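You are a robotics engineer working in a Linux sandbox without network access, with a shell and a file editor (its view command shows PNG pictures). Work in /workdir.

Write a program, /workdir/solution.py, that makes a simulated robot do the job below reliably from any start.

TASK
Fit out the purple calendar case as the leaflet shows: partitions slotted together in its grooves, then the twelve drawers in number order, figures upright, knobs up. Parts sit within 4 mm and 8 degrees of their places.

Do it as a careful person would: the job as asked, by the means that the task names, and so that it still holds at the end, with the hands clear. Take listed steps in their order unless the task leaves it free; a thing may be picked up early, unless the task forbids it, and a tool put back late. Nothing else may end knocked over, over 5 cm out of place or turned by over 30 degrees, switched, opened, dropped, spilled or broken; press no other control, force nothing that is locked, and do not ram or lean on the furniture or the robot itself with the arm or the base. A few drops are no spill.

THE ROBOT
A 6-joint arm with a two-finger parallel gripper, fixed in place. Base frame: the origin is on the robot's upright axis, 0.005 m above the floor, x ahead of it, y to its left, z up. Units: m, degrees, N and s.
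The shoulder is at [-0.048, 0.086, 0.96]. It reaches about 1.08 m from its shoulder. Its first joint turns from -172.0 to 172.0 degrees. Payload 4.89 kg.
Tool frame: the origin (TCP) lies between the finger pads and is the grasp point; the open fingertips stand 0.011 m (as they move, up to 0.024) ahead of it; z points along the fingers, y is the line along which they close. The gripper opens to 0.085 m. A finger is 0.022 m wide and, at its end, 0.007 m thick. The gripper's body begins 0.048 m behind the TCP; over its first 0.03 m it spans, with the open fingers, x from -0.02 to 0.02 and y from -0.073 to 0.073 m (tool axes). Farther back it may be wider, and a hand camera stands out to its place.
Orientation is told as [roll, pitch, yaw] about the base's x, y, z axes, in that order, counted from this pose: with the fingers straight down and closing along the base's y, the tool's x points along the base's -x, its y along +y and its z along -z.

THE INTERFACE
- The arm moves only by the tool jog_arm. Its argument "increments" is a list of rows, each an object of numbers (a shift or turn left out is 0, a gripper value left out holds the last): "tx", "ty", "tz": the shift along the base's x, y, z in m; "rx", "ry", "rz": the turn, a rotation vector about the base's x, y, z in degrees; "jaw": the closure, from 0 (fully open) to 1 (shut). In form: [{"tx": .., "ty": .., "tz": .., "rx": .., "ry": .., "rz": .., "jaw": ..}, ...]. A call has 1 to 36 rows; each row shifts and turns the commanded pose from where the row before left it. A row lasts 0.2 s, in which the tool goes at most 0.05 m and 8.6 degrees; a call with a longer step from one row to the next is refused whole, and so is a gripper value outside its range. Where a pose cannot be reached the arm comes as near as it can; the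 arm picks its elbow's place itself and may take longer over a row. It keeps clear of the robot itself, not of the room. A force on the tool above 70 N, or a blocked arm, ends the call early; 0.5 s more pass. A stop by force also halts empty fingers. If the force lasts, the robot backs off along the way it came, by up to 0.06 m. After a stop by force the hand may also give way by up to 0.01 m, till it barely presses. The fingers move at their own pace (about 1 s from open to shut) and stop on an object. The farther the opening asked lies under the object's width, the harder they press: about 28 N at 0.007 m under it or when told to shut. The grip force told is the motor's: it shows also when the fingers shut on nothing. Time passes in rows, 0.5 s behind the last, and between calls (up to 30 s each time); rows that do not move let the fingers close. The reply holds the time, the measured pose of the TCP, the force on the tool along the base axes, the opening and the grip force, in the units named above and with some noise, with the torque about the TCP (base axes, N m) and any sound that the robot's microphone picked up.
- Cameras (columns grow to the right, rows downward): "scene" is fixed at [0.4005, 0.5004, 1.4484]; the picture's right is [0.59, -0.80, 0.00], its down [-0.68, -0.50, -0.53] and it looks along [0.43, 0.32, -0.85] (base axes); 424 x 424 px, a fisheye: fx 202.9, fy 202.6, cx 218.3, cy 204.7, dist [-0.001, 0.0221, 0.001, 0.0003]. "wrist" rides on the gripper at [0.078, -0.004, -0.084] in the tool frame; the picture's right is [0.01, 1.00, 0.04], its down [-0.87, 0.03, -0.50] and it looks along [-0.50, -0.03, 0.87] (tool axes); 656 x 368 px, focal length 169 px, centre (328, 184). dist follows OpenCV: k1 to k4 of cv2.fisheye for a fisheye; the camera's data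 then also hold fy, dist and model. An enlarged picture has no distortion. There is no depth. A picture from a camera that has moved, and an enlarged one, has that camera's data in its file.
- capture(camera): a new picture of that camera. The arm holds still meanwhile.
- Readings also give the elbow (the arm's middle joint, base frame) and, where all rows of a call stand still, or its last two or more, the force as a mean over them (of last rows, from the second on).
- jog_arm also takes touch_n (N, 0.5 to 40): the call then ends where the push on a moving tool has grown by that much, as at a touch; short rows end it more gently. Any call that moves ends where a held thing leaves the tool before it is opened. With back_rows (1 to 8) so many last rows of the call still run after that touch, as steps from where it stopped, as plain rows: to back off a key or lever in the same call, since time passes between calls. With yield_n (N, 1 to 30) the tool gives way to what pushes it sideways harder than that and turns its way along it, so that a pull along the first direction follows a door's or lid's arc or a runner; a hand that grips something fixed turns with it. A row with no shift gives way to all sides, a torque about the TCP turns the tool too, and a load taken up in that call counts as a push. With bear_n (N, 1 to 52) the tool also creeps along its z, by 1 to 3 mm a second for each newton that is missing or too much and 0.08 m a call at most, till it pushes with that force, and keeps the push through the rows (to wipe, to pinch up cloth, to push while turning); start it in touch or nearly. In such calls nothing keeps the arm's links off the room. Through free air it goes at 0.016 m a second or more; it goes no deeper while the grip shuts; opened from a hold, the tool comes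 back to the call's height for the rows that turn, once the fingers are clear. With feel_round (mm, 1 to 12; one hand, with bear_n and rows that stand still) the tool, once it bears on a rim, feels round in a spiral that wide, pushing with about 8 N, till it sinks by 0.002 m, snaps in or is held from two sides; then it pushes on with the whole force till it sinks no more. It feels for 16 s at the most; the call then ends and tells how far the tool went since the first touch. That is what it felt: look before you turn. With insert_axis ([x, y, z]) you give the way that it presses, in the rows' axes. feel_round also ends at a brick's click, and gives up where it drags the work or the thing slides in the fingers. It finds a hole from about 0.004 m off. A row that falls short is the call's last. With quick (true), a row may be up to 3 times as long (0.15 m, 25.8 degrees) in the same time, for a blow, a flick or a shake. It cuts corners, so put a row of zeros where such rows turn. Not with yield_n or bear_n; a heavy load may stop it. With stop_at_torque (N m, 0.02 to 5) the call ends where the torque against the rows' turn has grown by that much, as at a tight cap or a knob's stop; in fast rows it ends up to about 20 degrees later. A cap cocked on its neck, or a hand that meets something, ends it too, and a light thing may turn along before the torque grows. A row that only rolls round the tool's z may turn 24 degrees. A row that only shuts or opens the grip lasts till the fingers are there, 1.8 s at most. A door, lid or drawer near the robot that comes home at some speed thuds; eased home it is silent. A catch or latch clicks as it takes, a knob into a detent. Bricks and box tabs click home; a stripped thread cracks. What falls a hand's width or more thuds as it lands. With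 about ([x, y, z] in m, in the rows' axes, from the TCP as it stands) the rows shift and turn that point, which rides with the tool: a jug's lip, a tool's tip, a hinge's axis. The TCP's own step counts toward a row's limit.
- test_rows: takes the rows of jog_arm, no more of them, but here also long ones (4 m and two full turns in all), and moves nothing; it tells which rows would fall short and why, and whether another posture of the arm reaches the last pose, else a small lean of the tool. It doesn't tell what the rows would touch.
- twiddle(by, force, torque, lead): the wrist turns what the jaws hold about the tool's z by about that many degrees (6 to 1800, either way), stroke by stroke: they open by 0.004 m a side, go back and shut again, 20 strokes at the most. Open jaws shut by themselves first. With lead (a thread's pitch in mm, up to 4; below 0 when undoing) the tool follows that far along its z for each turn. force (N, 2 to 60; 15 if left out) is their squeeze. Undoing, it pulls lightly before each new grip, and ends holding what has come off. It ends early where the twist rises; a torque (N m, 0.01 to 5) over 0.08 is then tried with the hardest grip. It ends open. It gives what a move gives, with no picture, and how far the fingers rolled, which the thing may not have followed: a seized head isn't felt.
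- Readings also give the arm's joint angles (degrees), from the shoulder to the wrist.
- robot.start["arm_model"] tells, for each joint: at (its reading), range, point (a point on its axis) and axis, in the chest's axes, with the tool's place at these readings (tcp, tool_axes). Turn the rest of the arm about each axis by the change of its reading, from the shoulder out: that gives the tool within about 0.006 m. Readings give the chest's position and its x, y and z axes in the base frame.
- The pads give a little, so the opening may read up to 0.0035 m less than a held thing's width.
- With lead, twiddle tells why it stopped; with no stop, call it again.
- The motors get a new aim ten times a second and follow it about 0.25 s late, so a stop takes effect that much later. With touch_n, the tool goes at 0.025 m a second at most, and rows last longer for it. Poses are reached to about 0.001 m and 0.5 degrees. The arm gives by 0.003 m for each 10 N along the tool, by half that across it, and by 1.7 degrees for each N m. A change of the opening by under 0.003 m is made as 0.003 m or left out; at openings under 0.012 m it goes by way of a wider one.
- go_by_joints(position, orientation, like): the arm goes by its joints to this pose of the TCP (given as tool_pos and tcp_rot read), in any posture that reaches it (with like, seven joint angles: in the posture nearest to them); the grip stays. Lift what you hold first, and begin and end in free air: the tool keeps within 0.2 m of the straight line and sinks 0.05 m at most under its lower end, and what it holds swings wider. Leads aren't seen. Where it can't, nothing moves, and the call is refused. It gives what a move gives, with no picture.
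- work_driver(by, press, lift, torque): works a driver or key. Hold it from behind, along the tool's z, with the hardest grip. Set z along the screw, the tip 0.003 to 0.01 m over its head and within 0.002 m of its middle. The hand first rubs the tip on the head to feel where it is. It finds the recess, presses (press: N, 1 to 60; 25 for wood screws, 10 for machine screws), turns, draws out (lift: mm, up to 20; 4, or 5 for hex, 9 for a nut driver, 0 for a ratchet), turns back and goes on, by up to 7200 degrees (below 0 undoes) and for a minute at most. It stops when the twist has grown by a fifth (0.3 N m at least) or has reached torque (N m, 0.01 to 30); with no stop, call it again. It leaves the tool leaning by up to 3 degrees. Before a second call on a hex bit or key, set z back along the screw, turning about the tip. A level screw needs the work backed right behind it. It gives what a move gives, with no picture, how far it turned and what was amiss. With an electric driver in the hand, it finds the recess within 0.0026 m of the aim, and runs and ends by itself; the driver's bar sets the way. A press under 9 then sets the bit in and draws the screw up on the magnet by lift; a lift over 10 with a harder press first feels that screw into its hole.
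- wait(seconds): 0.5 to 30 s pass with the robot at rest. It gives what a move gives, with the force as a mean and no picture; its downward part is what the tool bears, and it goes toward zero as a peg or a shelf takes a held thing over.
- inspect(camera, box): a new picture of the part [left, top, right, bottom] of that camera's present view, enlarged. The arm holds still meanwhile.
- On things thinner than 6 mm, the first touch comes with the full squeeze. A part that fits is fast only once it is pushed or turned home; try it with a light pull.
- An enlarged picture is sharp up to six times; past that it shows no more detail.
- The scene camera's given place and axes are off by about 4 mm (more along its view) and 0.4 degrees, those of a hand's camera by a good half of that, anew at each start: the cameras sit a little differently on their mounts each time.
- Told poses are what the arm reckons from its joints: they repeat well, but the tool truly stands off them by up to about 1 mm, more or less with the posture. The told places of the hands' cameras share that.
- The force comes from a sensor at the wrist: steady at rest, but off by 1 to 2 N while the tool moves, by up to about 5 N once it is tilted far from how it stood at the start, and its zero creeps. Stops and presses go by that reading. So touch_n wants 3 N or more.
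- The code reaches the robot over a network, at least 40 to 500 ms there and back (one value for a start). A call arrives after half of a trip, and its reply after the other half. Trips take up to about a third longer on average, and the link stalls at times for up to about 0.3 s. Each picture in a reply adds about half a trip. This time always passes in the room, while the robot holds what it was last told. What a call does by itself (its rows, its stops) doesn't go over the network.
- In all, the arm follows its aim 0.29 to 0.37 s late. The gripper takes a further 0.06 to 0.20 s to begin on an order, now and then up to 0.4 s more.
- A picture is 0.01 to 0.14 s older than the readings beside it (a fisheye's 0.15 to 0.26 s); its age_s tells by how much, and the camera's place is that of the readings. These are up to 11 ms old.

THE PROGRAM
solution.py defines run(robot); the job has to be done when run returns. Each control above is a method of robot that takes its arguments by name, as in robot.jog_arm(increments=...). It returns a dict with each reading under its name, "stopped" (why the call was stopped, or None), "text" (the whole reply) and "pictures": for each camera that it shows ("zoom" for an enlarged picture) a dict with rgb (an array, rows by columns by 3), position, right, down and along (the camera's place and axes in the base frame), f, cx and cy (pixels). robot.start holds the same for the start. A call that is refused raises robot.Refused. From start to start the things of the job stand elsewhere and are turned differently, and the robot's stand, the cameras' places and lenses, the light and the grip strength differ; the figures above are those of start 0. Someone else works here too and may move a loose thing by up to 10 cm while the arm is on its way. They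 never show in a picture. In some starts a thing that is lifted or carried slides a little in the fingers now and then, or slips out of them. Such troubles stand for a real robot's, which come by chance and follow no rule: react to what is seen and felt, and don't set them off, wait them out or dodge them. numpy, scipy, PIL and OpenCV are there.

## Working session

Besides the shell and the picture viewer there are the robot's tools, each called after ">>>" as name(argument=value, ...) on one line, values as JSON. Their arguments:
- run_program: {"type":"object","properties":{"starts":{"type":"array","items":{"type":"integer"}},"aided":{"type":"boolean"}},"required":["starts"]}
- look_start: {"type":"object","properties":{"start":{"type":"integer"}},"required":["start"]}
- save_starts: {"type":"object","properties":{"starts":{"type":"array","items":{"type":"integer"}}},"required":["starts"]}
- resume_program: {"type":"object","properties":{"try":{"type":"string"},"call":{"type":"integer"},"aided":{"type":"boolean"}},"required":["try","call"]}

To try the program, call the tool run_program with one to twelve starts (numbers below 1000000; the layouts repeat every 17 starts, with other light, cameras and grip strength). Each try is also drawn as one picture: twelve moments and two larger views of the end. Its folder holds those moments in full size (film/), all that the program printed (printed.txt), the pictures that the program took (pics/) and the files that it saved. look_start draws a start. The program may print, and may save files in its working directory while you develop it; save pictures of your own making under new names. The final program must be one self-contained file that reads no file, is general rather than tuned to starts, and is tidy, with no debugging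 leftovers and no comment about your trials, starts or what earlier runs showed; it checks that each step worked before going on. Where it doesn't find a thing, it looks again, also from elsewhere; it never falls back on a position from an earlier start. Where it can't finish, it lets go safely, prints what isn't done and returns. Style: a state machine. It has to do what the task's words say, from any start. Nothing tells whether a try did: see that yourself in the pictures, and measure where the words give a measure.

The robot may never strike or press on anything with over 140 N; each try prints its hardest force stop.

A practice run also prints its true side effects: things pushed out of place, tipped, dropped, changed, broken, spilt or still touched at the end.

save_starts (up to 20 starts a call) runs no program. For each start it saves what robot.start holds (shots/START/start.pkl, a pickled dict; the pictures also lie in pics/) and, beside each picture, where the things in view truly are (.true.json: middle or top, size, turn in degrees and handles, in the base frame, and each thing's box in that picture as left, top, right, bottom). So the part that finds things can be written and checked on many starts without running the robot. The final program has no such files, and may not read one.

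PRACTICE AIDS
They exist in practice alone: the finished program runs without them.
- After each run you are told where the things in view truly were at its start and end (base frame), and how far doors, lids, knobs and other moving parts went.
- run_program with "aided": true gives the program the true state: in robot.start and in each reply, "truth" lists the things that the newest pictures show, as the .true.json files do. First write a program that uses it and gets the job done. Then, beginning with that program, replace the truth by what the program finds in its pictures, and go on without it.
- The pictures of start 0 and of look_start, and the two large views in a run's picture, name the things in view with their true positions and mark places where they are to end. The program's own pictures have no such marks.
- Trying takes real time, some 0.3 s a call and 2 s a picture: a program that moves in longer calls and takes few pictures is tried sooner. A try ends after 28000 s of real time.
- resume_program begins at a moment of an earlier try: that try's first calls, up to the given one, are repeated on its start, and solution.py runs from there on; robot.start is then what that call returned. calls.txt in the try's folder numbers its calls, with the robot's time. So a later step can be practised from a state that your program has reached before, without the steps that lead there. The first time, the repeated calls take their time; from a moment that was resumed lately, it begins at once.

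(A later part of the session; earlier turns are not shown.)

>>> run_program(starts=[4001,4002,4003,4004,4005,4006,4007,4008,4009,4010,4011,4012])

```text
start 4001: the program ran to its end; ended at 1063 s after 540 calls; force stops 0; side effects: none; picture: runs/024_start4001/film.png
truly, at the start (base frame, m): purple calendar case middle [0.604, 0.265, 0.77], turned -69.0 degrees; long partition middle [0.447, 0.551, 0.774], turned -104.0 degrees; long partition middle [0.495, 0.539, 0.774], turned -104.0 degrees; short partition middle [0.542, 0.528, 0.774], turned 76.0 degrees; short partition middle [0.589, 0.517, 0.774], turned 76.0 degrees; short partition middle [0.636, 0.505, 0.774], turned 76.0 degrees; day one drawer middle [0.501, -0.041, 0.775], turned -170.0 degrees; day two drawer middle [0.869, -0.013, 0.775], turned -35.0 degrees; day three drawer middle [0.524, -0.153, 0.775], turned 170.0 degrees; day four drawer middle [0.644, -0.038, 0.775], turned 9.0 degrees; day five drawer middle [0.779, 0.372, 0.775], turned 177.0 degrees; day six drawer middle [0.774, -0.103, 0.775], turned 31.0 degrees; day seven drawer middle [0.489, 0.1, 0.775], turned 108.0 degrees; day eight drawer middle [0.663, -0.2, 0.775], turned -131.0 degrees; day nine drawer middle [0.789, 0.08, 0.775], turned 75.0 degrees; day ten drawer middle [0.473, 0.225, 0.775], turned 27.0 degrees
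truly, at the end (base frame, m): purple calendar case middle [0.604, 0.265, 0.77], turned -69.0 degrees; long partition middle [0.629, 0.275, 0.772], turned 111.0 degrees; long partition middle [0.578, 0.255, 0.772], turned 111.0 degrees; short partition middle [0.623, 0.214, 0.772], turned 21.0 degrees; short partition middle [0.604, 0.265, 0.772], turned 21.0 degrees; short partition middle [0.584, 0.316, 0.772], turned 21.0 degrees; day one drawer middle [0.625, 0.362, 0.779], turned -70.0 degrees; day two drawer middle [0.645, 0.311, 0.779], turned -69.0 degrees; day three drawer middle [0.666, 0.258, 0.779], turned -69.0 degrees; day four drawer middle [0.685, 0.207, 0.779], turned -69.0 degrees; day five drawer middle [0.574, 0.342, 0.779], turned -69.0 degrees; day six drawer middle [0.594, 0.291, 0.779], turned -69.0 degrees; day seven drawer middle [0.614, 0.24, 0.779], turned -69.0 degrees; day eight drawer middle [0.633, 0.187, 0.779], turned -69.0 degrees; day nine drawer middle [0.523, 0.322, 0.779], turned -69.0 degrees; day ten drawer middle [0.543, 0.271, 0.779], turned -69.0 degrees
APPROACH: drawer 8 isn't where it was
CARRY: stopped in row 5: the held thing left the tool; the commanded pose is now the measured one
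CARRY: stopped in row 7: the held thing left the tool; the commanded pose is now the measured one
The case is fitted out.

start 4002: the program ran to its end; ended at 879 s after 475 calls; force stops 0; side effects: none; picture: runs/024_start4002/film.png
truly, at the start (base frame, m): purple calendar case middle [0.744, 0.237, 0.768], turned -98.0 degrees; long partition middle [0.708, 0.518, 0.771], turned -97.0 degrees; long partition middle [0.747, 0.496, 0.771], turned -97.0 degrees; short partition middle [0.791, 0.495, 0.771], turned 83.0 degrees; short partition middle [0.833, 0.489, 0.771], turned 83.0 degrees; short partition middle [0.875, 0.484, 0.771], turned 83.0 degrees; day one drawer middle [0.924, 0.319, 0.772], turned -9.0 degrees; day two drawer middle [0.933, 0.058, 0.772], turned 175.0 degrees; day three drawer middle [0.707, 0.024, 0.772], turned 48.0 degrees; day four drawer middle [0.63, -0.055, 0.772], turned -56.0 degrees; day five drawer middle [0.84, -0.101, 0.772], turned -156.0 degrees; day six drawer middle [0.707, -0.26, 0.772], turned -136.0 degrees; day seven drawer middle [0.578, 0.257, 0.772], turned 179.0 degrees; day eight drawer middle [0.879, 0.168, 0.772], turned 60.0 degrees; day nine drawer middle [0.85, 0.054, 0.772], turned -137.0 degrees; day ten drawer middle [0.977, -0.073, 0.772], turned 179.0 degrees
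truly, at the end (base frame, m): purple calendar case middle [0.744, 0.237, 0.768], turned -98.0 degrees; long partition middle [0.768, 0.234, 0.769], turned -98.0 degrees; long partition middle [0.72, 0.24, 0.769], turned -98.0 degrees; short partition middle [0.737, 0.189, 0.769], turned -8.0 degrees; short partition middle [0.744, 0.237, 0.769], turned 172.0 degrees; short partition middle [0.751, 0.284, 0.769], turned 172.0 degrees; day one drawer middle [0.801, 0.302, 0.776], turned -98.0 degrees; day two drawer middle [0.794, 0.254, 0.776], turned -98.0 degrees; day three drawer middle [0.788, 0.207, 0.776], turned -97.0 degrees; day four drawer middle [0.782, 0.158, 0.776], turned -98.0 degrees; day five drawer middle [0.754, 0.308, 0.776], turned -98.0 degrees; day six drawer middle [0.748, 0.26, 0.776], turned -98.0 degrees; day seven drawer middle [0.741, 0.213, 0.776], turned -98.0 degrees; day eight drawer middle [0.735, 0.164, 0.776], turned -98.0 degrees; day nine drawer middle [0.706, 0.315, 0.776], turned -99.0 degrees; day ten drawer middle [0.7, 0.267, 0.776], turned -98.0 degrees
APPROACH: drawer 2 isn't where it was
The case is fitted out.

start 4003: the program ran to its end; ended at 1003 s after 528 calls; force stops 0; side effects: none; picture: runs/024_start4003/film.png
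truly, at the start (base frame, m): purple calendar case middle [0.753, 0.232, 0.756], turned -171.0 degrees; long partition middle [0.624, 0.469, 0.76], turned -113.0 degrees; long partition middle [0.655, 0.432, 0.76], turned -113.0 degrees; short partition middle [0.704, 0.436, 0.76], turned 67.0 degrees; short partition middle [0.744, 0.419, 0.76], turned 67.0 degrees; short partition middle [0.784, 0.403, 0.76], turned 67.0 degrees; day one drawer middle [0.812, 0.058, 0.761], turned 52.0 degrees; day two drawer middle [0.534, -0.1, 0.761], turned 173.0 degrees; day three drawer middle [0.785, -0.138, 0.761], turned 53.0 degrees; day four drawer middle [0.833, -0.009, 0.761], turned 102.0 degrees; day five drawer middle [0.731, 0.029, 0.761], turned -93.0 degrees; day six drawer middle [0.734, -0.081, 0.761], turned -140.0 degrees; day seven drawer middle [0.62, -0.085, 0.761], turned 113.0 degrees; day eight drawer middle [0.606, 0.013, 0.761], turned -90.0 degrees; day nine drawer middle [0.521, 0.121, 0.761], turned 93.0 degrees; day ten drawer middle [0.659, -0.179, 0.761], turned 36.0 degrees
truly, at the end (base frame, m): purple calendar case middle [0.754, 0.232, 0.756], turned -171.0 degrees; long partition middle [0.758, 0.208, 0.758], turned -171.0 degrees; long partition middle [0.75, 0.256, 0.758], turned -171.0 degrees; short partition middle [0.706, 0.224, 0.758], turned -81.0 degrees; short partition middle [0.754, 0.232, 0.758], turned -81.0 degrees; short partition middle [0.802, 0.239, 0.758], turned -81.0 degrees; day one drawer middle [0.834, 0.194, 0.765], turned -171.0 degrees; day two drawer middle [0.785, 0.187, 0.765], turned -171.0 degrees; day three drawer middle [0.737, 0.179, 0.765], turned -171.0 degrees; day four drawer middle [0.69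, 0.172, 0.765], turned -171.0 degrees; day five drawer middle [0.827, 0.242, 0.765], turned -171.0 degrees; day six drawer middle [0.778, 0.235, 0.765], turned -171.0 degrees; day seven drawer middle [0.731, 0.228, 0.765], turned -171.0 degrees; day eight drawer middle [0.681, 0.221, 0.765], turned -171.0 degrees; day nine drawer middle [0.818, 0.291, 0.765], turned -171.0 degrees; day ten drawer middle [0.771, 0.283, 0.765], turned -171.0 degrees
CARRY: stopped in row 5: the held thing left the tool; the commanded pose is now the measured one
CARRY: stopped in row 5: the held thing left the tool; the commanded pose is now the measured one
APPROACH: drawer 7 isn't where it was
The case is fitted out.

start 4004: the program ran to its end; ended at 1163 s after 532 calls; force stops 0; side effects: none; picture: runs/024_start4004/film.png
truly, at the start (base frame, m): purple calendar case middle [0.697, 0.068, 0.753], turned -112.0 degrees; long partition middle [0.696, 0.409, 0.757], turned -123.0 degrees; long partition middle [0.732, 0.387, 0.757], turned -123.0 degrees; short partition middle [0.771, 0.37, 0.757], turned 57.0 degrees; short partition middle [0.807, 0.347, 0.757], turned 57.0 degrees; short partition middle [0.842, 0.324, 0.757], turned 57.0 degrees; day one drawer middle [0.819, 0.028, 0.758], turned 21.0 degrees; day two drawer middle [0.535, -0.341, 0.758], turned -13.0 degrees; day three drawer middle [0.499, -0.173, 0.758], turned -51.0 degrees; day four drawer middle [0.53, -0.037, 0.758], turned -161.0 degrees; day five drawer middle [0.738, -0.142, 0.758], turned -151.0 degrees; day six drawer middle [0.705, -0.208, 0.758], turned 135.0 degrees; day seven drawer middle [0.59, -0.219, 0.758], turned -141.0 degrees; day eight drawer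 middle [0.657, -0.384, 0.758], turned 137.0 degrees; day nine drawer middle [0.563, 0.068, 0.758], turned 71.0 degrees; day ten drawer middle [0.756, -0.386, 0.758], turned 176.0 degrees
truly, at the end (base frame, m): purple calendar case middle [0.697, 0.068, 0.753], turned -112.0 degrees; long partition middle [0.719, 0.059, 0.755], turned -112.0 degrees; long partition middle [0.675, 0.077, 0.755], turned -112.0 degrees; short partition middle [0.679, 0.024, 0.755], turned -22.0 degrees; short partition middle [0.697, 0.068, 0.755], turned -22.0 degrees; short partition middle [0.714, 0.113, 0.755], turned -22.0 degrees; day one drawer middle [0.768, 0.117, 0.762], turned -112.0 degrees; day two drawer middle [0.75, 0.073, 0.762], turned -112.0 degrees; day three drawer middle [0.732, 0.029, 0.762], turned -112.0 degrees; day four drawer middle [0.714, -0.017, 0.762], turned -112.0 degrees; day five drawer middle [0.723, 0.135, 0.762], turned -112.0 degrees; day six drawer middle [0.706, 0.09, 0.762], turned -112.0 degrees; day seven drawer middle [0.688, 0.046, 0.762], turned -112.0 degrees; day eight drawer middle [0.67, 0.002, 0.762], turned -112.0 degrees; day nine drawer middle [0.679, 0.153, 0.762], turned -112.0 degrees; day ten drawer middle [0.661, 0.108, 0.762], turned -113.0 degrees
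CARRY: stopped in row 11: the held thing left the tool; the commanded pose is now the measured one
CARRY: stopped in row 5: the held thing left the tool; the commanded pose is now the measured one
The case is fitted out.

start 4005: the program ran to its end; ended at 895 s after 457 calls; force stops 0; side effects: none; picture: runs/024_start4005/film.png
truly, at the start (base frame, m): purple calendar case middle [0.693, 0.275, 0.772], turned 118.0 degrees; long partition middle [0.574, 0.602, 0.776], turned -109.0 degrees; long partition middle [0.615, 0.587, 0.776], turned -109.0 degrees; short partition middle [0.656, 0.572, 0.776], turned 71.0 degrees; short partition middle [0.698, 0.558, 0.776], turned 71.0 degrees; short partition middle [0.739, 0.543, 0.776], turned 71.0 degrees; day one drawer middle [0.749, 0.104, 0.777], turned -158.0 degrees; day two drawer middle [0.773, -0.074, 0.777], turned 77.0 degrees; day three drawer middle [0.991, -0.043, 0.777], turned 58.0 degrees; day four drawer middle [0.876, 0.284, 0.777], turned -118.0 degrees; day five drawer middle [0.914, 0.071, 0.777], turned 25.0 degrees; day six drawer middle [0.844, 0.182, 0.777], turned 92.0 degrees; day seven drawer middle [0.849, -0.012, 0.777], turned 91.0 degrees; day eight drawer middle [0.687, 0.02, 0.777], turned 69.0 degrees; day nine drawer middle [0.671, -0.086, 0.777], turned 179.0 degrees; day ten drawer middle [0.76, -0.151, 0.777], turned 47.0 degrees
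truly, at the end (base frame, m): purple calendar case middle [0.693, 0.275, 0.772], turned 118.0 degrees; long partition middle [0.672, 0.263, 0.774], turned 118.0 degrees; long partition middle [0.715, 0.286, 0.774], turned 118.0 degrees; short partition middle [0.67, 0.318, 0.774], turned 28.0 degrees; short partition middle [0.693, 0.275, 0.774], turned 28.0 degrees; short partition middle [0.717, 0.231, 0.774], turned 28.0 degrees; day one drawer middle [0.685, 0.187, 0.781], turned 119.0 degrees; day two drawer middle [0.661, 0.229, 0.781], turned 118.0 degrees; day three drawer middle [0.638, 0.273, 0.781], turned 118.0 degrees; day four drawer middle [0.614, 0.316, 0.781], turned 119.0 degrees; day five drawer middle [0.728, 0.208, 0.781], turned 119.0 degrees; day six drawer middle [0.705, 0.252, 0.781], turned 118.0 degrees; day seven drawer middle [0.681, 0.297, 0.781], turned 119.0 degrees; day eight drawer middle [0.658, 0.34, 0.781], turned 118.0 degrees; day nine drawer middle [0.772, 0.233, 0.781], turned 119.0 degrees; day ten drawer middle [0.748, 0.276, 0.781], turned 118.0 degrees
The case is fitted out.

start 4006: the program ran to its end; ended at 1231 s after 505 calls; force stops 0; side effects: none; picture: runs/024_start4006/film.png
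truly, at the start (base frame, m): purple calendar case middle [0.73, 0.297, 0.771], turned -85.0 degrees; long partition middle [0.712, 0.529, 0.774], turned -68.0 degrees; long partition middle [0.757, 0.541, 0.774], turned -67.0 degrees; short partition middle [0.796, 0.564, 0.774], turned 112.0 degrees; short partition middle [0.837, 0.581, 0.774], turned 112.0 degrees; short partition middle [0.879, 0.598, 0.774], turned 112.0 degrees; day one drawer middle [0.983, 0.005, 0.776], turned 39.0 degrees; day two drawer middle [0.866, 0.062, 0.776], turned -1.0 degrees; day three drawer middle [0.759, 0.093, 0.776], turned 95.0 degrees; day four drawer middle [0.855, -0.128, 0.776], turned -68.0 degrees; day five drawer middle [0.768, 0.028, 0.776], turned -94.0 degrees; day six drawer middle [0.691, -0.101, 0.776], turned 162.0 degrees; day seven drawer middle [0.668, 0.001, 0.776], turned 95.0 degrees; day eight drawer middle [0.648, 0.104, 0.776], turned 135.0 degrees; day nine drawer middle [0.594, 0.011, 0.776], turned -151.0 degrees; day ten drawer middle [0.888, 0.185, 0.776], turned -55.0 degrees
truly, at the end (base frame, m): purple calendar case middle [0.73, 0.297, 0.77], turned -85.0 degrees; long partition middle [0.755, 0.299, 0.772], turned -85.0 degrees; long partition middle [0.704, 0.295, 0.772], turned -85.0 degrees; short partition middle [0.735, 0.246, 0.772], turned -175.0 degrees; short partition middle [0.729, 0.297, 0.772], turned -175.0 degrees; short partition middle [0.725, 0.348, 0.772], turned -175.0 degrees; day one drawer middle [0.774, 0.378, 0.78], turned -85.0 degrees; day two drawer middle [0.779, 0.327, 0.78], turned -85.0 degrees; day three drawer middle [0.783, 0.276, 0.78], turned -85.0 degrees; day four drawer middle [0.788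, 0.225, 0.78], turned -85.0 degrees; day five drawer middle [0.723, 0.374, 0.78], turned -85.0 degrees; day six drawer middle [0.728, 0.322, 0.78], turned -85.0 degrees; day seven drawer middle [0.732, 0.271, 0.78], turned -85.0 degrees; day eight drawer middle [0.737, 0.221, 0.78], turned -86.0 degrees; day nine drawer middle [0.672, 0.369, 0.78], turned -85.0 degrees; day ten drawer middle [0.676, 0.319, 0.78], turned -85.0 degrees
APPROACH: drawer 2 isn't where it was
The case is fitted out.

start 4007: the program ran to its end; ended at 1307 s after 615 calls; force stops 0; side effects: none; picture: runs/024_start4007/film.png
truly, at the start (base frame, m): purple calendar case middle [0.696, 0.103, 0.767], turned -104.0 degrees; long partition middle [0.623, 0.355, 0.771], turned -67.0 degrees; long partition middle [0.665, 0.373, 0.771], turned -67.0 degrees; short partition middle [0.708, 0.391, 0.771], turned -68.0 degrees; short partition middle [0.75, 0.409, 0.771], turned 113.0 degrees; short partition middle [0.792, 0.427, 0.771], turned 113.0 degrees; day one drawer middle [0.513, -0.106, 0.772], turned 93.0 degrees; day two drawer middle [0.554, -0.015, 0.772], turned 125.0 degrees; day three drawer middle [0.819, -0.201, 0.772], turned -16.0 degrees; day four drawer middle [0.675, -0.252, 0.772], turned 10.0 degrees; day five drawer middle [0.981, -0.213, 0.772], turned -120.0 degrees; day six drawer middle [0.575, -0.238, 0.772], turned -49.0 degrees; day seven drawer middle [0.556, 0.12, 0.772], turned -51.0 degrees; day eight drawer middle [0.517, -0.282, 0.772], turned -33.0 degrees; day nine drawer middle [0.671, -0.375, 0.772], turned 77.0 degrees; day ten drawer middle [0.715, -0.13, 0.772], turned 109.0 degrees
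truly, at the end (base frame, m): purple calendar case middle [0.696, 0.102, 0.767], turned -104.0 degrees; long partition middle [0.721, 0.096, 0.769], turned 76.0 degrees; long partition middle [0.671, 0.108, 0.769], turned 76.0 degrees; short partition middle [0.683, 0.052, 0.769], turned -14.0 degrees; short partition middle [0.696, 0.102, 0.769], turned 166.0 degrees; short partition middle [0.708, 0.153, 0.769], turned 166.0 degrees; day one drawer middle [0.765, 0.165, 0.776], turned -104.0 degrees; day two drawer middle [0.754, 0.115, 0.776], turned -105.0 degrees; day three drawer middle [0.741, 0.064, 0.776], turned -104.0 degrees; day four drawer middle [0.728, 0.014, 0.776], turned -104.0 degrees; day five drawer middle [0.715, 0.178, 0.776], turned -103.0 degrees; day six drawer middle [0.702, 0.128, 0.776], turned -104.0 degrees; day seven drawer middle [0.69, 0.077, 0.776], turned -104.0 degrees; day eight drawer middle [0.677, 0.027, 0.776], turned -104.0 degrees; day nine drawer middle [0.664, 0.191, 0.776], turned -103.0 degrees; day ten drawer middle [0.651, 0.141, 0.776], turned -104.0 degrees
CARRY: stopped in row 12: the held thing left the tool; the commanded pose is now the measured one
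CARRY: stopped in row 6: the held thing left the tool; the commanded pose is now the measured one
APPROACH: drawer 12 isn't where it was
CARRY: stopped in row 12: the held thing left the tool; the commanded pose is now the measured one
The case is fitted out.

start 4008: the program ran to its end; ended at 1068 s after 491 calls; force stops 0; side effects: none; picture: runs/024_start4008/film.png
truly, at the start (base frame, m): purple calendar case middle [0.722, 0.314, 0.772], turned -81.0 degrees; long partition middle [0.596, 0.611, 0.776], turned -89.0 degrees; long partition middle [0.641, 0.612, 0.776], turned -89.0 degrees; short partition middle [0.685, 0.613, 0.776], turned 91.0 degrees; short partition middle [0.73, 0.614, 0.776], turned 91.0 degrees; short partition middle [0.775, 0.615, 0.776], turned -89.0 degrees; day one drawer middle [0.658, 0.007, 0.777], turned 66.0 degrees; day two drawer middle [0.59, 0.312, 0.777], turned -179.0 degrees; day three drawer middle [0.838, -0.052, 0.777], turned 126.0 degrees; day four drawer middle [0.565, -0.143, 0.777], turned 89.0 degrees; day five drawer middle [0.926, 0.116, 0.777], turned -114.0 degrees; day six drawer middle [0.827, 0.056, 0.777], turned -136.0 degrees; day seven drawer middle [0.587, 0.06, 0.777], turned -30.0 degrees; day eight drawer middle [0.803, 0.132, 0.777], turned -35.0 degrees; day nine drawer middle [0.715, 0.143, 0.777], turned -115.0 degrees; day ten drawer middle [0.949, -0.047, 0.777], turned -1.0 degrees
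truly, at the end (base frame, m): purple calendar case middle [0.723, 0.314, 0.772], turned -81.0 degrees; long partition middle [0.748, 0.317, 0.774], turned -81.0 degrees; long partition middle [0.698, 0.31, 0.774], turned -81.0 degrees; short partition middle [0.731, 0.264, 0.774], turned -171.0 degrees; short partition middle [0.723, 0.313, 0.774], turned -171.0 degrees; short partition middle [0.716, 0.364, 0.774], turned 9.0 degrees; day one drawer middle [0.763, 0.397, 0.781], turned -82.0 degrees; day two drawer middle [0.77, 0.346, 0.781], turned -81.0 degrees; day three drawer middle [0.778, 0.296, 0.781], turned -82.0 degrees; day four drawer middle [0.785, 0.247, 0.781], turned -81.0 degrees; day five drawer middle [0.712, 0.389, 0.781], turned -81.0 degrees; day six drawer middle [0.72, 0.339, 0.781], turned -81.0 degrees; day seven drawer middle [0.728, 0.288, 0.781], turned -82.0 degrees; day eight drawer middle [0.735, 0.239, 0.781], turned -81.0 degrees; day nine drawer middle [0.661, 0.382, 0.781], turned -81.0 degrees; day ten drawer middle [0.669, 0.331, 0.781], turned -81.0 degrees
APPROACH: drawer 3 isn't where it was
The case is fitted out.

start 4009: the program ran to its end; ended at 929 s after 475 calls; force stops 0; side effects: none; picture: runs/024_start4009/film.png
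truly, at the start (base frame, m): purple calendar case middle [0.796, 0.25, 0.756], turned -104.0 degrees; long partition middle [0.682, 0.526, 0.759], turned -95.0 degrees; long partition middle [0.724, 0.522, 0.759], turned -95.0 degrees; short partition middle [0.767, 0.518, 0.759], turned 85.0 degrees; short partition middle [0.81, 0.515, 0.759], turned 85.0 degrees; short partition middle [0.852, 0.511, 0.759], turned 85.0 degrees; day one drawer middle [0.949, -0.047, 0.761], turned 10.0 degrees; day two drawer middle [0.601, -0.1, 0.761], turned 144.0 degrees; day three drawer middle [0.957, 0.15, 0.761], turned -57.0 degrees; day four drawer middle [0.882, -0.179, 0.761], turned 176.0 degrees; day five drawer middle [0.651, 0.105, 0.761], turned 82.0 degrees; day six drawer middle [0.667, 0.296, 0.761], turned -139.0 degrees; day seven drawer middle [0.627, 0.233, 0.761], turned -118.0 degrees; day eight drawer middle [0.964, -0.168, 0.761], turned 88.0 degrees; day nine drawer middle [0.649, -0.135, 0.761], turned 52.0 degrees; day ten drawer middle [0.795, 0.033, 0.761], turned 103.0 degrees
truly, at the end (base frame, m): purple calendar case middle [0.798, 0.25, 0.756], turned -104.0 degrees; long partition middle [0.822, 0.244, 0.757], turned -104.0 degrees; long partition middle [0.775, 0.256, 0.757], turned -104.0 degrees; short partition middle [0.787, 0.203, 0.757], turned -14.0 degrees; short partition middle [0.798, 0.25, 0.757], turned 166.0 degrees; short partition middle [0.81, 0.298, 0.757], turned 166.0 degrees; day one drawer middle [0.863, 0.309, 0.764], turned -104.0 degrees; day two drawer middle [0.851, 0.263, 0.764], turned -104.0 degrees; day three drawer middle [0.84, 0.216, 0.764], turned -104.0 degrees; day four drawer middle [0.828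, 0.167, 0.764], turned -104.0 degrees; day five drawer middle [0.816, 0.321, 0.764], turned -103.0 degrees; day six drawer middle [0.804, 0.274, 0.764], turned -104.0 degrees; day seven drawer middle [0.792, 0.226, 0.764], turned -103.0 degrees; day eight drawer middle [0.78, 0.18, 0.764], turned -104.0 degrees; day nine drawer middle [0.768, 0.333, 0.764], turned -102.0 degrees; day ten drawer middle [0.757, 0.286, 0.764], turned -104.0 degrees
The case is fitted out.

start 4010: the program ran to its end; ended at 847 s after 479 calls; force stops 0; side effects: none; picture: runs/024_start4010/film.png
truly, at the start (base frame, m): purple calendar case middle [0.683, 0.182, 0.768], turned -87.0 degrees; long partition middle [0.599, 0.451, 0.771], turned -107.0 degrees; long partition middle [0.639, 0.439, 0.771], turned -107.0 degrees; short partition middle [0.679, 0.421, 0.771], turned 73.0 degrees; short partition middle [0.719, 0.408, 0.771], turned 73.0 degrees; short partition middle [0.76, 0.396, 0.771], turned 73.0 degrees; day one drawer middle [0.621, -0.096, 0.772], turned 113.0 degrees; day two drawer middle [0.691, -0.166, 0.772], turned 97.0 degrees; day three drawer middle [0.798, -0.051, 0.772], turned -180.0 degrees; day four drawer middle [0.626, 0.017, 0.772], turned -126.0 degrees; day five drawer middle [0.867, 0.027, 0.772], turned 114.0 degrees; day six drawer middle [0.543, 0.129, 0.772], turned 121.0 degrees; day seven drawer middle [0.565, -0.153, 0.772], turned 99.0 degrees; day eight drawer middle [0.769, -0.243, 0.772], turned -11.0 degrees; day nine drawer middle [0.921, -0.021, 0.772], turned 100.0 degrees; day ten drawer middle [0.561, -0.034, 0.772], turned -55.0 degrees
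truly, at the end (base frame, m): purple calendar case middle [0.684, 0.182, 0.768], turned -87.0 degrees; long partition middle [0.708, 0.184, 0.769], turned 93.0 degrees; long partition middle [0.659, 0.181, 0.769], turned 93.0 degrees; short partition middle [0.686, 0.134, 0.769], turned 3.0 degrees; short partition middle [0.684, 0.183, 0.769], turned 3.0 degrees; short partition middle [0.681, 0.231, 0.769], turned 3.0 degrees; day one drawer middle [0.729, 0.257, 0.776], turned -87.0 degrees; day two drawer middle [0.731, 0.209, 0.776], turned -87.0 degrees; day three drawer middle [0.733, 0.161, 0.776], turned -87.0 degrees; day four drawer middle [0.735, 0.112, 0.776], turned -87.0 degrees; day five drawer middle [0.678, 0.255, 0.776], turned -87.0 degrees; day six drawer middle [0.681, 0.207, 0.776], turned -87.0 degrees; day seven drawer middle [0.685, 0.159, 0.776], turned -87.0 degrees; day eight drawer middle [0.687, 0.11, 0.776], turned -87.0 degrees; day nine drawer middle [0.632, 0.252, 0.776], turned -87.0 degrees; day ten drawer middle [0.635, 0.204, 0.776], turned -87.0 degrees
INSERT: a long partition caught on an edge
The case is fitted out.

start 4011: the program ran to its end; ended at 1471 s after 709 calls; force stops 0; side effects: none; picture: runs/024_start4011/film.png
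truly, at the start (base frame, m): purple calendar case middle [0.735, 0.316, 0.763], turned -77.0 degrees; long partition middle [0.695, 0.6, 0.766], turned -88.0 degrees; long partition middle [0.74, 0.601, 0.766], turned -88.0 degrees; short partition middle [0.785, 0.603, 0.766], turned 92.0 degrees; short partition middle [0.83, 0.605, 0.766], turned 92.0 degrees; short partition middle [0.876, 0.606, 0.766], turned 92.0 degrees; day one drawer middle [0.712, -0.08, 0.768], turned 29.0 degrees; day two drawer middle [0.755, 0.069, 0.768], turned -101.0 degrees; day three drawer middle [0.928, -0.081, 0.768], turned 95.0 degrees; day four drawer middle [0.6, 0.063, 0.768], turned 56.0 degrees; day five drawer middle [0.599, 0.155, 0.768], turned -55.0 degrees; day six drawer middle [0.627, -0.138, 0.768], turned 108.0 degrees; day seven drawer middle [0.889, 0.147, 0.768], turned 179.0 degrees; day eight drawer middle [0.874, 0.399, 0.768], turned -125.0 degrees; day nine drawer middle [0.876, 0.072, 0.768], turned 132.0 degrees; day ten drawer middle [0.699, 0.142, 0.768], turned -82.0 degrees
truly, at the end (base frame, m): purple calendar case middle [0.738, 0.31, 0.763], turned -76.0 degrees; long partition middle [0.762, 0.316, 0.764], turned -76.0 degrees; long partition middle [0.712, 0.304, 0.764], turned 104.0 degrees; short partition middle [0.737, 0.31, 0.764], turned -166.0 degrees; short partition middle [0.725, 0.36, 0.764], turned -166.0 degrees; short partition middle [0.842, 0.603, 0.766], turned 95.0 degrees; day two drawer middle [0.755, 0.069, 0.768], turned -101.0 degrees; day three drawer middle [0.928, -0.081, 0.768], turned 95.0 degrees; day four drawer middle [0.6, 0.063, 0.768], turned 56.0 degrees; day five drawer middle [0.599, 0.155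, 0.768], turned -55.0 degrees; day seven drawer middle [0.889, 0.147, 0.768], turned 179.0 degrees; day eight drawer middle [0.874, 0.399, 0.768], turned -125.0 degrees; day nine drawer middle [0.876, 0.072, 0.768], turned 132.0 degrees; day ten drawer middle [0.702, 0.131, 0.768], turned -78.0 degrees; day eleven drawer middle [0.857, -0.042, 0.768], turned 48.0 degrees; slotted partition stand middle [0.751, 0.593, 0.748], turned -85.0 degrees
APPROACH: a short partition isn't where it was
APPROACH: a short partition isn't where it was
APPROACH: a short partition isn't where it was
APPROACH: a short partition isn't where it was
TAKE: a short partition isn't between the fingers
TAKE: a short partition isn't between the fingers
Not done: a short partition, drawer 1, drawer 2, drawer 3, drawer 4, drawer 5, drawer 6, drawer 7, drawer 8, drawer 9, drawer 10, drawer 11, drawer 12

start 4012: the program ran to its end; ended at 1264 s after 551 calls; force stops 0; side effects: none; picture: runs/024_start4012/film.png
truly, at the start (base frame, m): purple calendar case middle [0.697, 0.336, 0.76], turned -157.0 degrees; long partition middle [0.638, 0.575, 0.764], turned -70.0 degrees; long partition middle [0.682, 0.591, 0.764], turned -70.0 degrees; short partition middle [0.725, 0.607, 0.764], turned 110.0 degrees; short partition middle [0.769, 0.623, 0.764], turned 110.0 degrees; short partition middle [0.812, 0.639, 0.764], turned 110.0 degrees; day one drawer middle [0.679, -0.13, 0.765], turned -102.0 degrees; day two drawer middle [0.846, 0.05, 0.765], turned -139.0 degrees; day three drawer middle [0.826, -0.033, 0.765], turned -128.0 degrees; day four drawer middle [0.871, 0.233, 0.765], turned -90.0 degrees; day five drawer middle [0.803, 0.15, 0.765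], turned -54.0 degrees; day six drawer middle [0.908, -0.067, 0.765], turned 170.0 degrees; day seven drawer middle [0.903, 0.16, 0.765], turned 178.0 degrees; day eight drawer middle [0.589, 0.083, 0.765], turned -1.0 degrees; day nine drawer middle [0.909, 0.32, 0.765], turned -104.0 degrees; day ten drawer middle [0.694, 0.175, 0.765], turned -64.0 degrees
truly, at the end (base frame, m): purple calendar case middle [0.697, 0.336, 0.76], turned -157.0 degrees; long partition middle [0.707, 0.313, 0.762], turned 23.0 degrees; long partition middle [0.686, 0.361, 0.762], turned 23.0 degrees; short partition middle [0.649, 0.316, 0.762], turned 113.0 degrees; short partition middle [0.696, 0.337, 0.762], turned 113.0 degrees; short partition middle [0.745, 0.357, 0.762], turned 113.0 degrees; day one drawer middle [0.79, 0.319, 0.769], turned -157.0 degrees; day two drawer middle [0.742, 0.299, 0.769], turned -157.0 degrees; day three drawer middle [0.694, 0.277, 0.769], turned -157.0 degrees; day four drawer middle [0.645, 0.256, 0.769], turned -157.0 degrees; day five drawer middle [0.769, 0.367, 0.769], turned -156.0 degrees; day six drawer middle [0.721, 0.346, 0.769], turned -157.0 degrees; day seven drawer middle [0.673, 0.326, 0.769], turned -157.0 degrees; day eight drawer middle [0.624, 0.306, 0.769], turned -157.0 degrees; day nine drawer middle [0.748, 0.416, 0.769], turned -156.0 degrees; day ten drawer middle [0.7, 0.395, 0.769], turned -157.0 degrees
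CARRY: stopped in row 5: the held thing left the tool; the commanded pose is now the measured one
CARRY: stopped in row 10: the held thing left the tool; the commanded pose is now the measured one
The case is fitted out.
```

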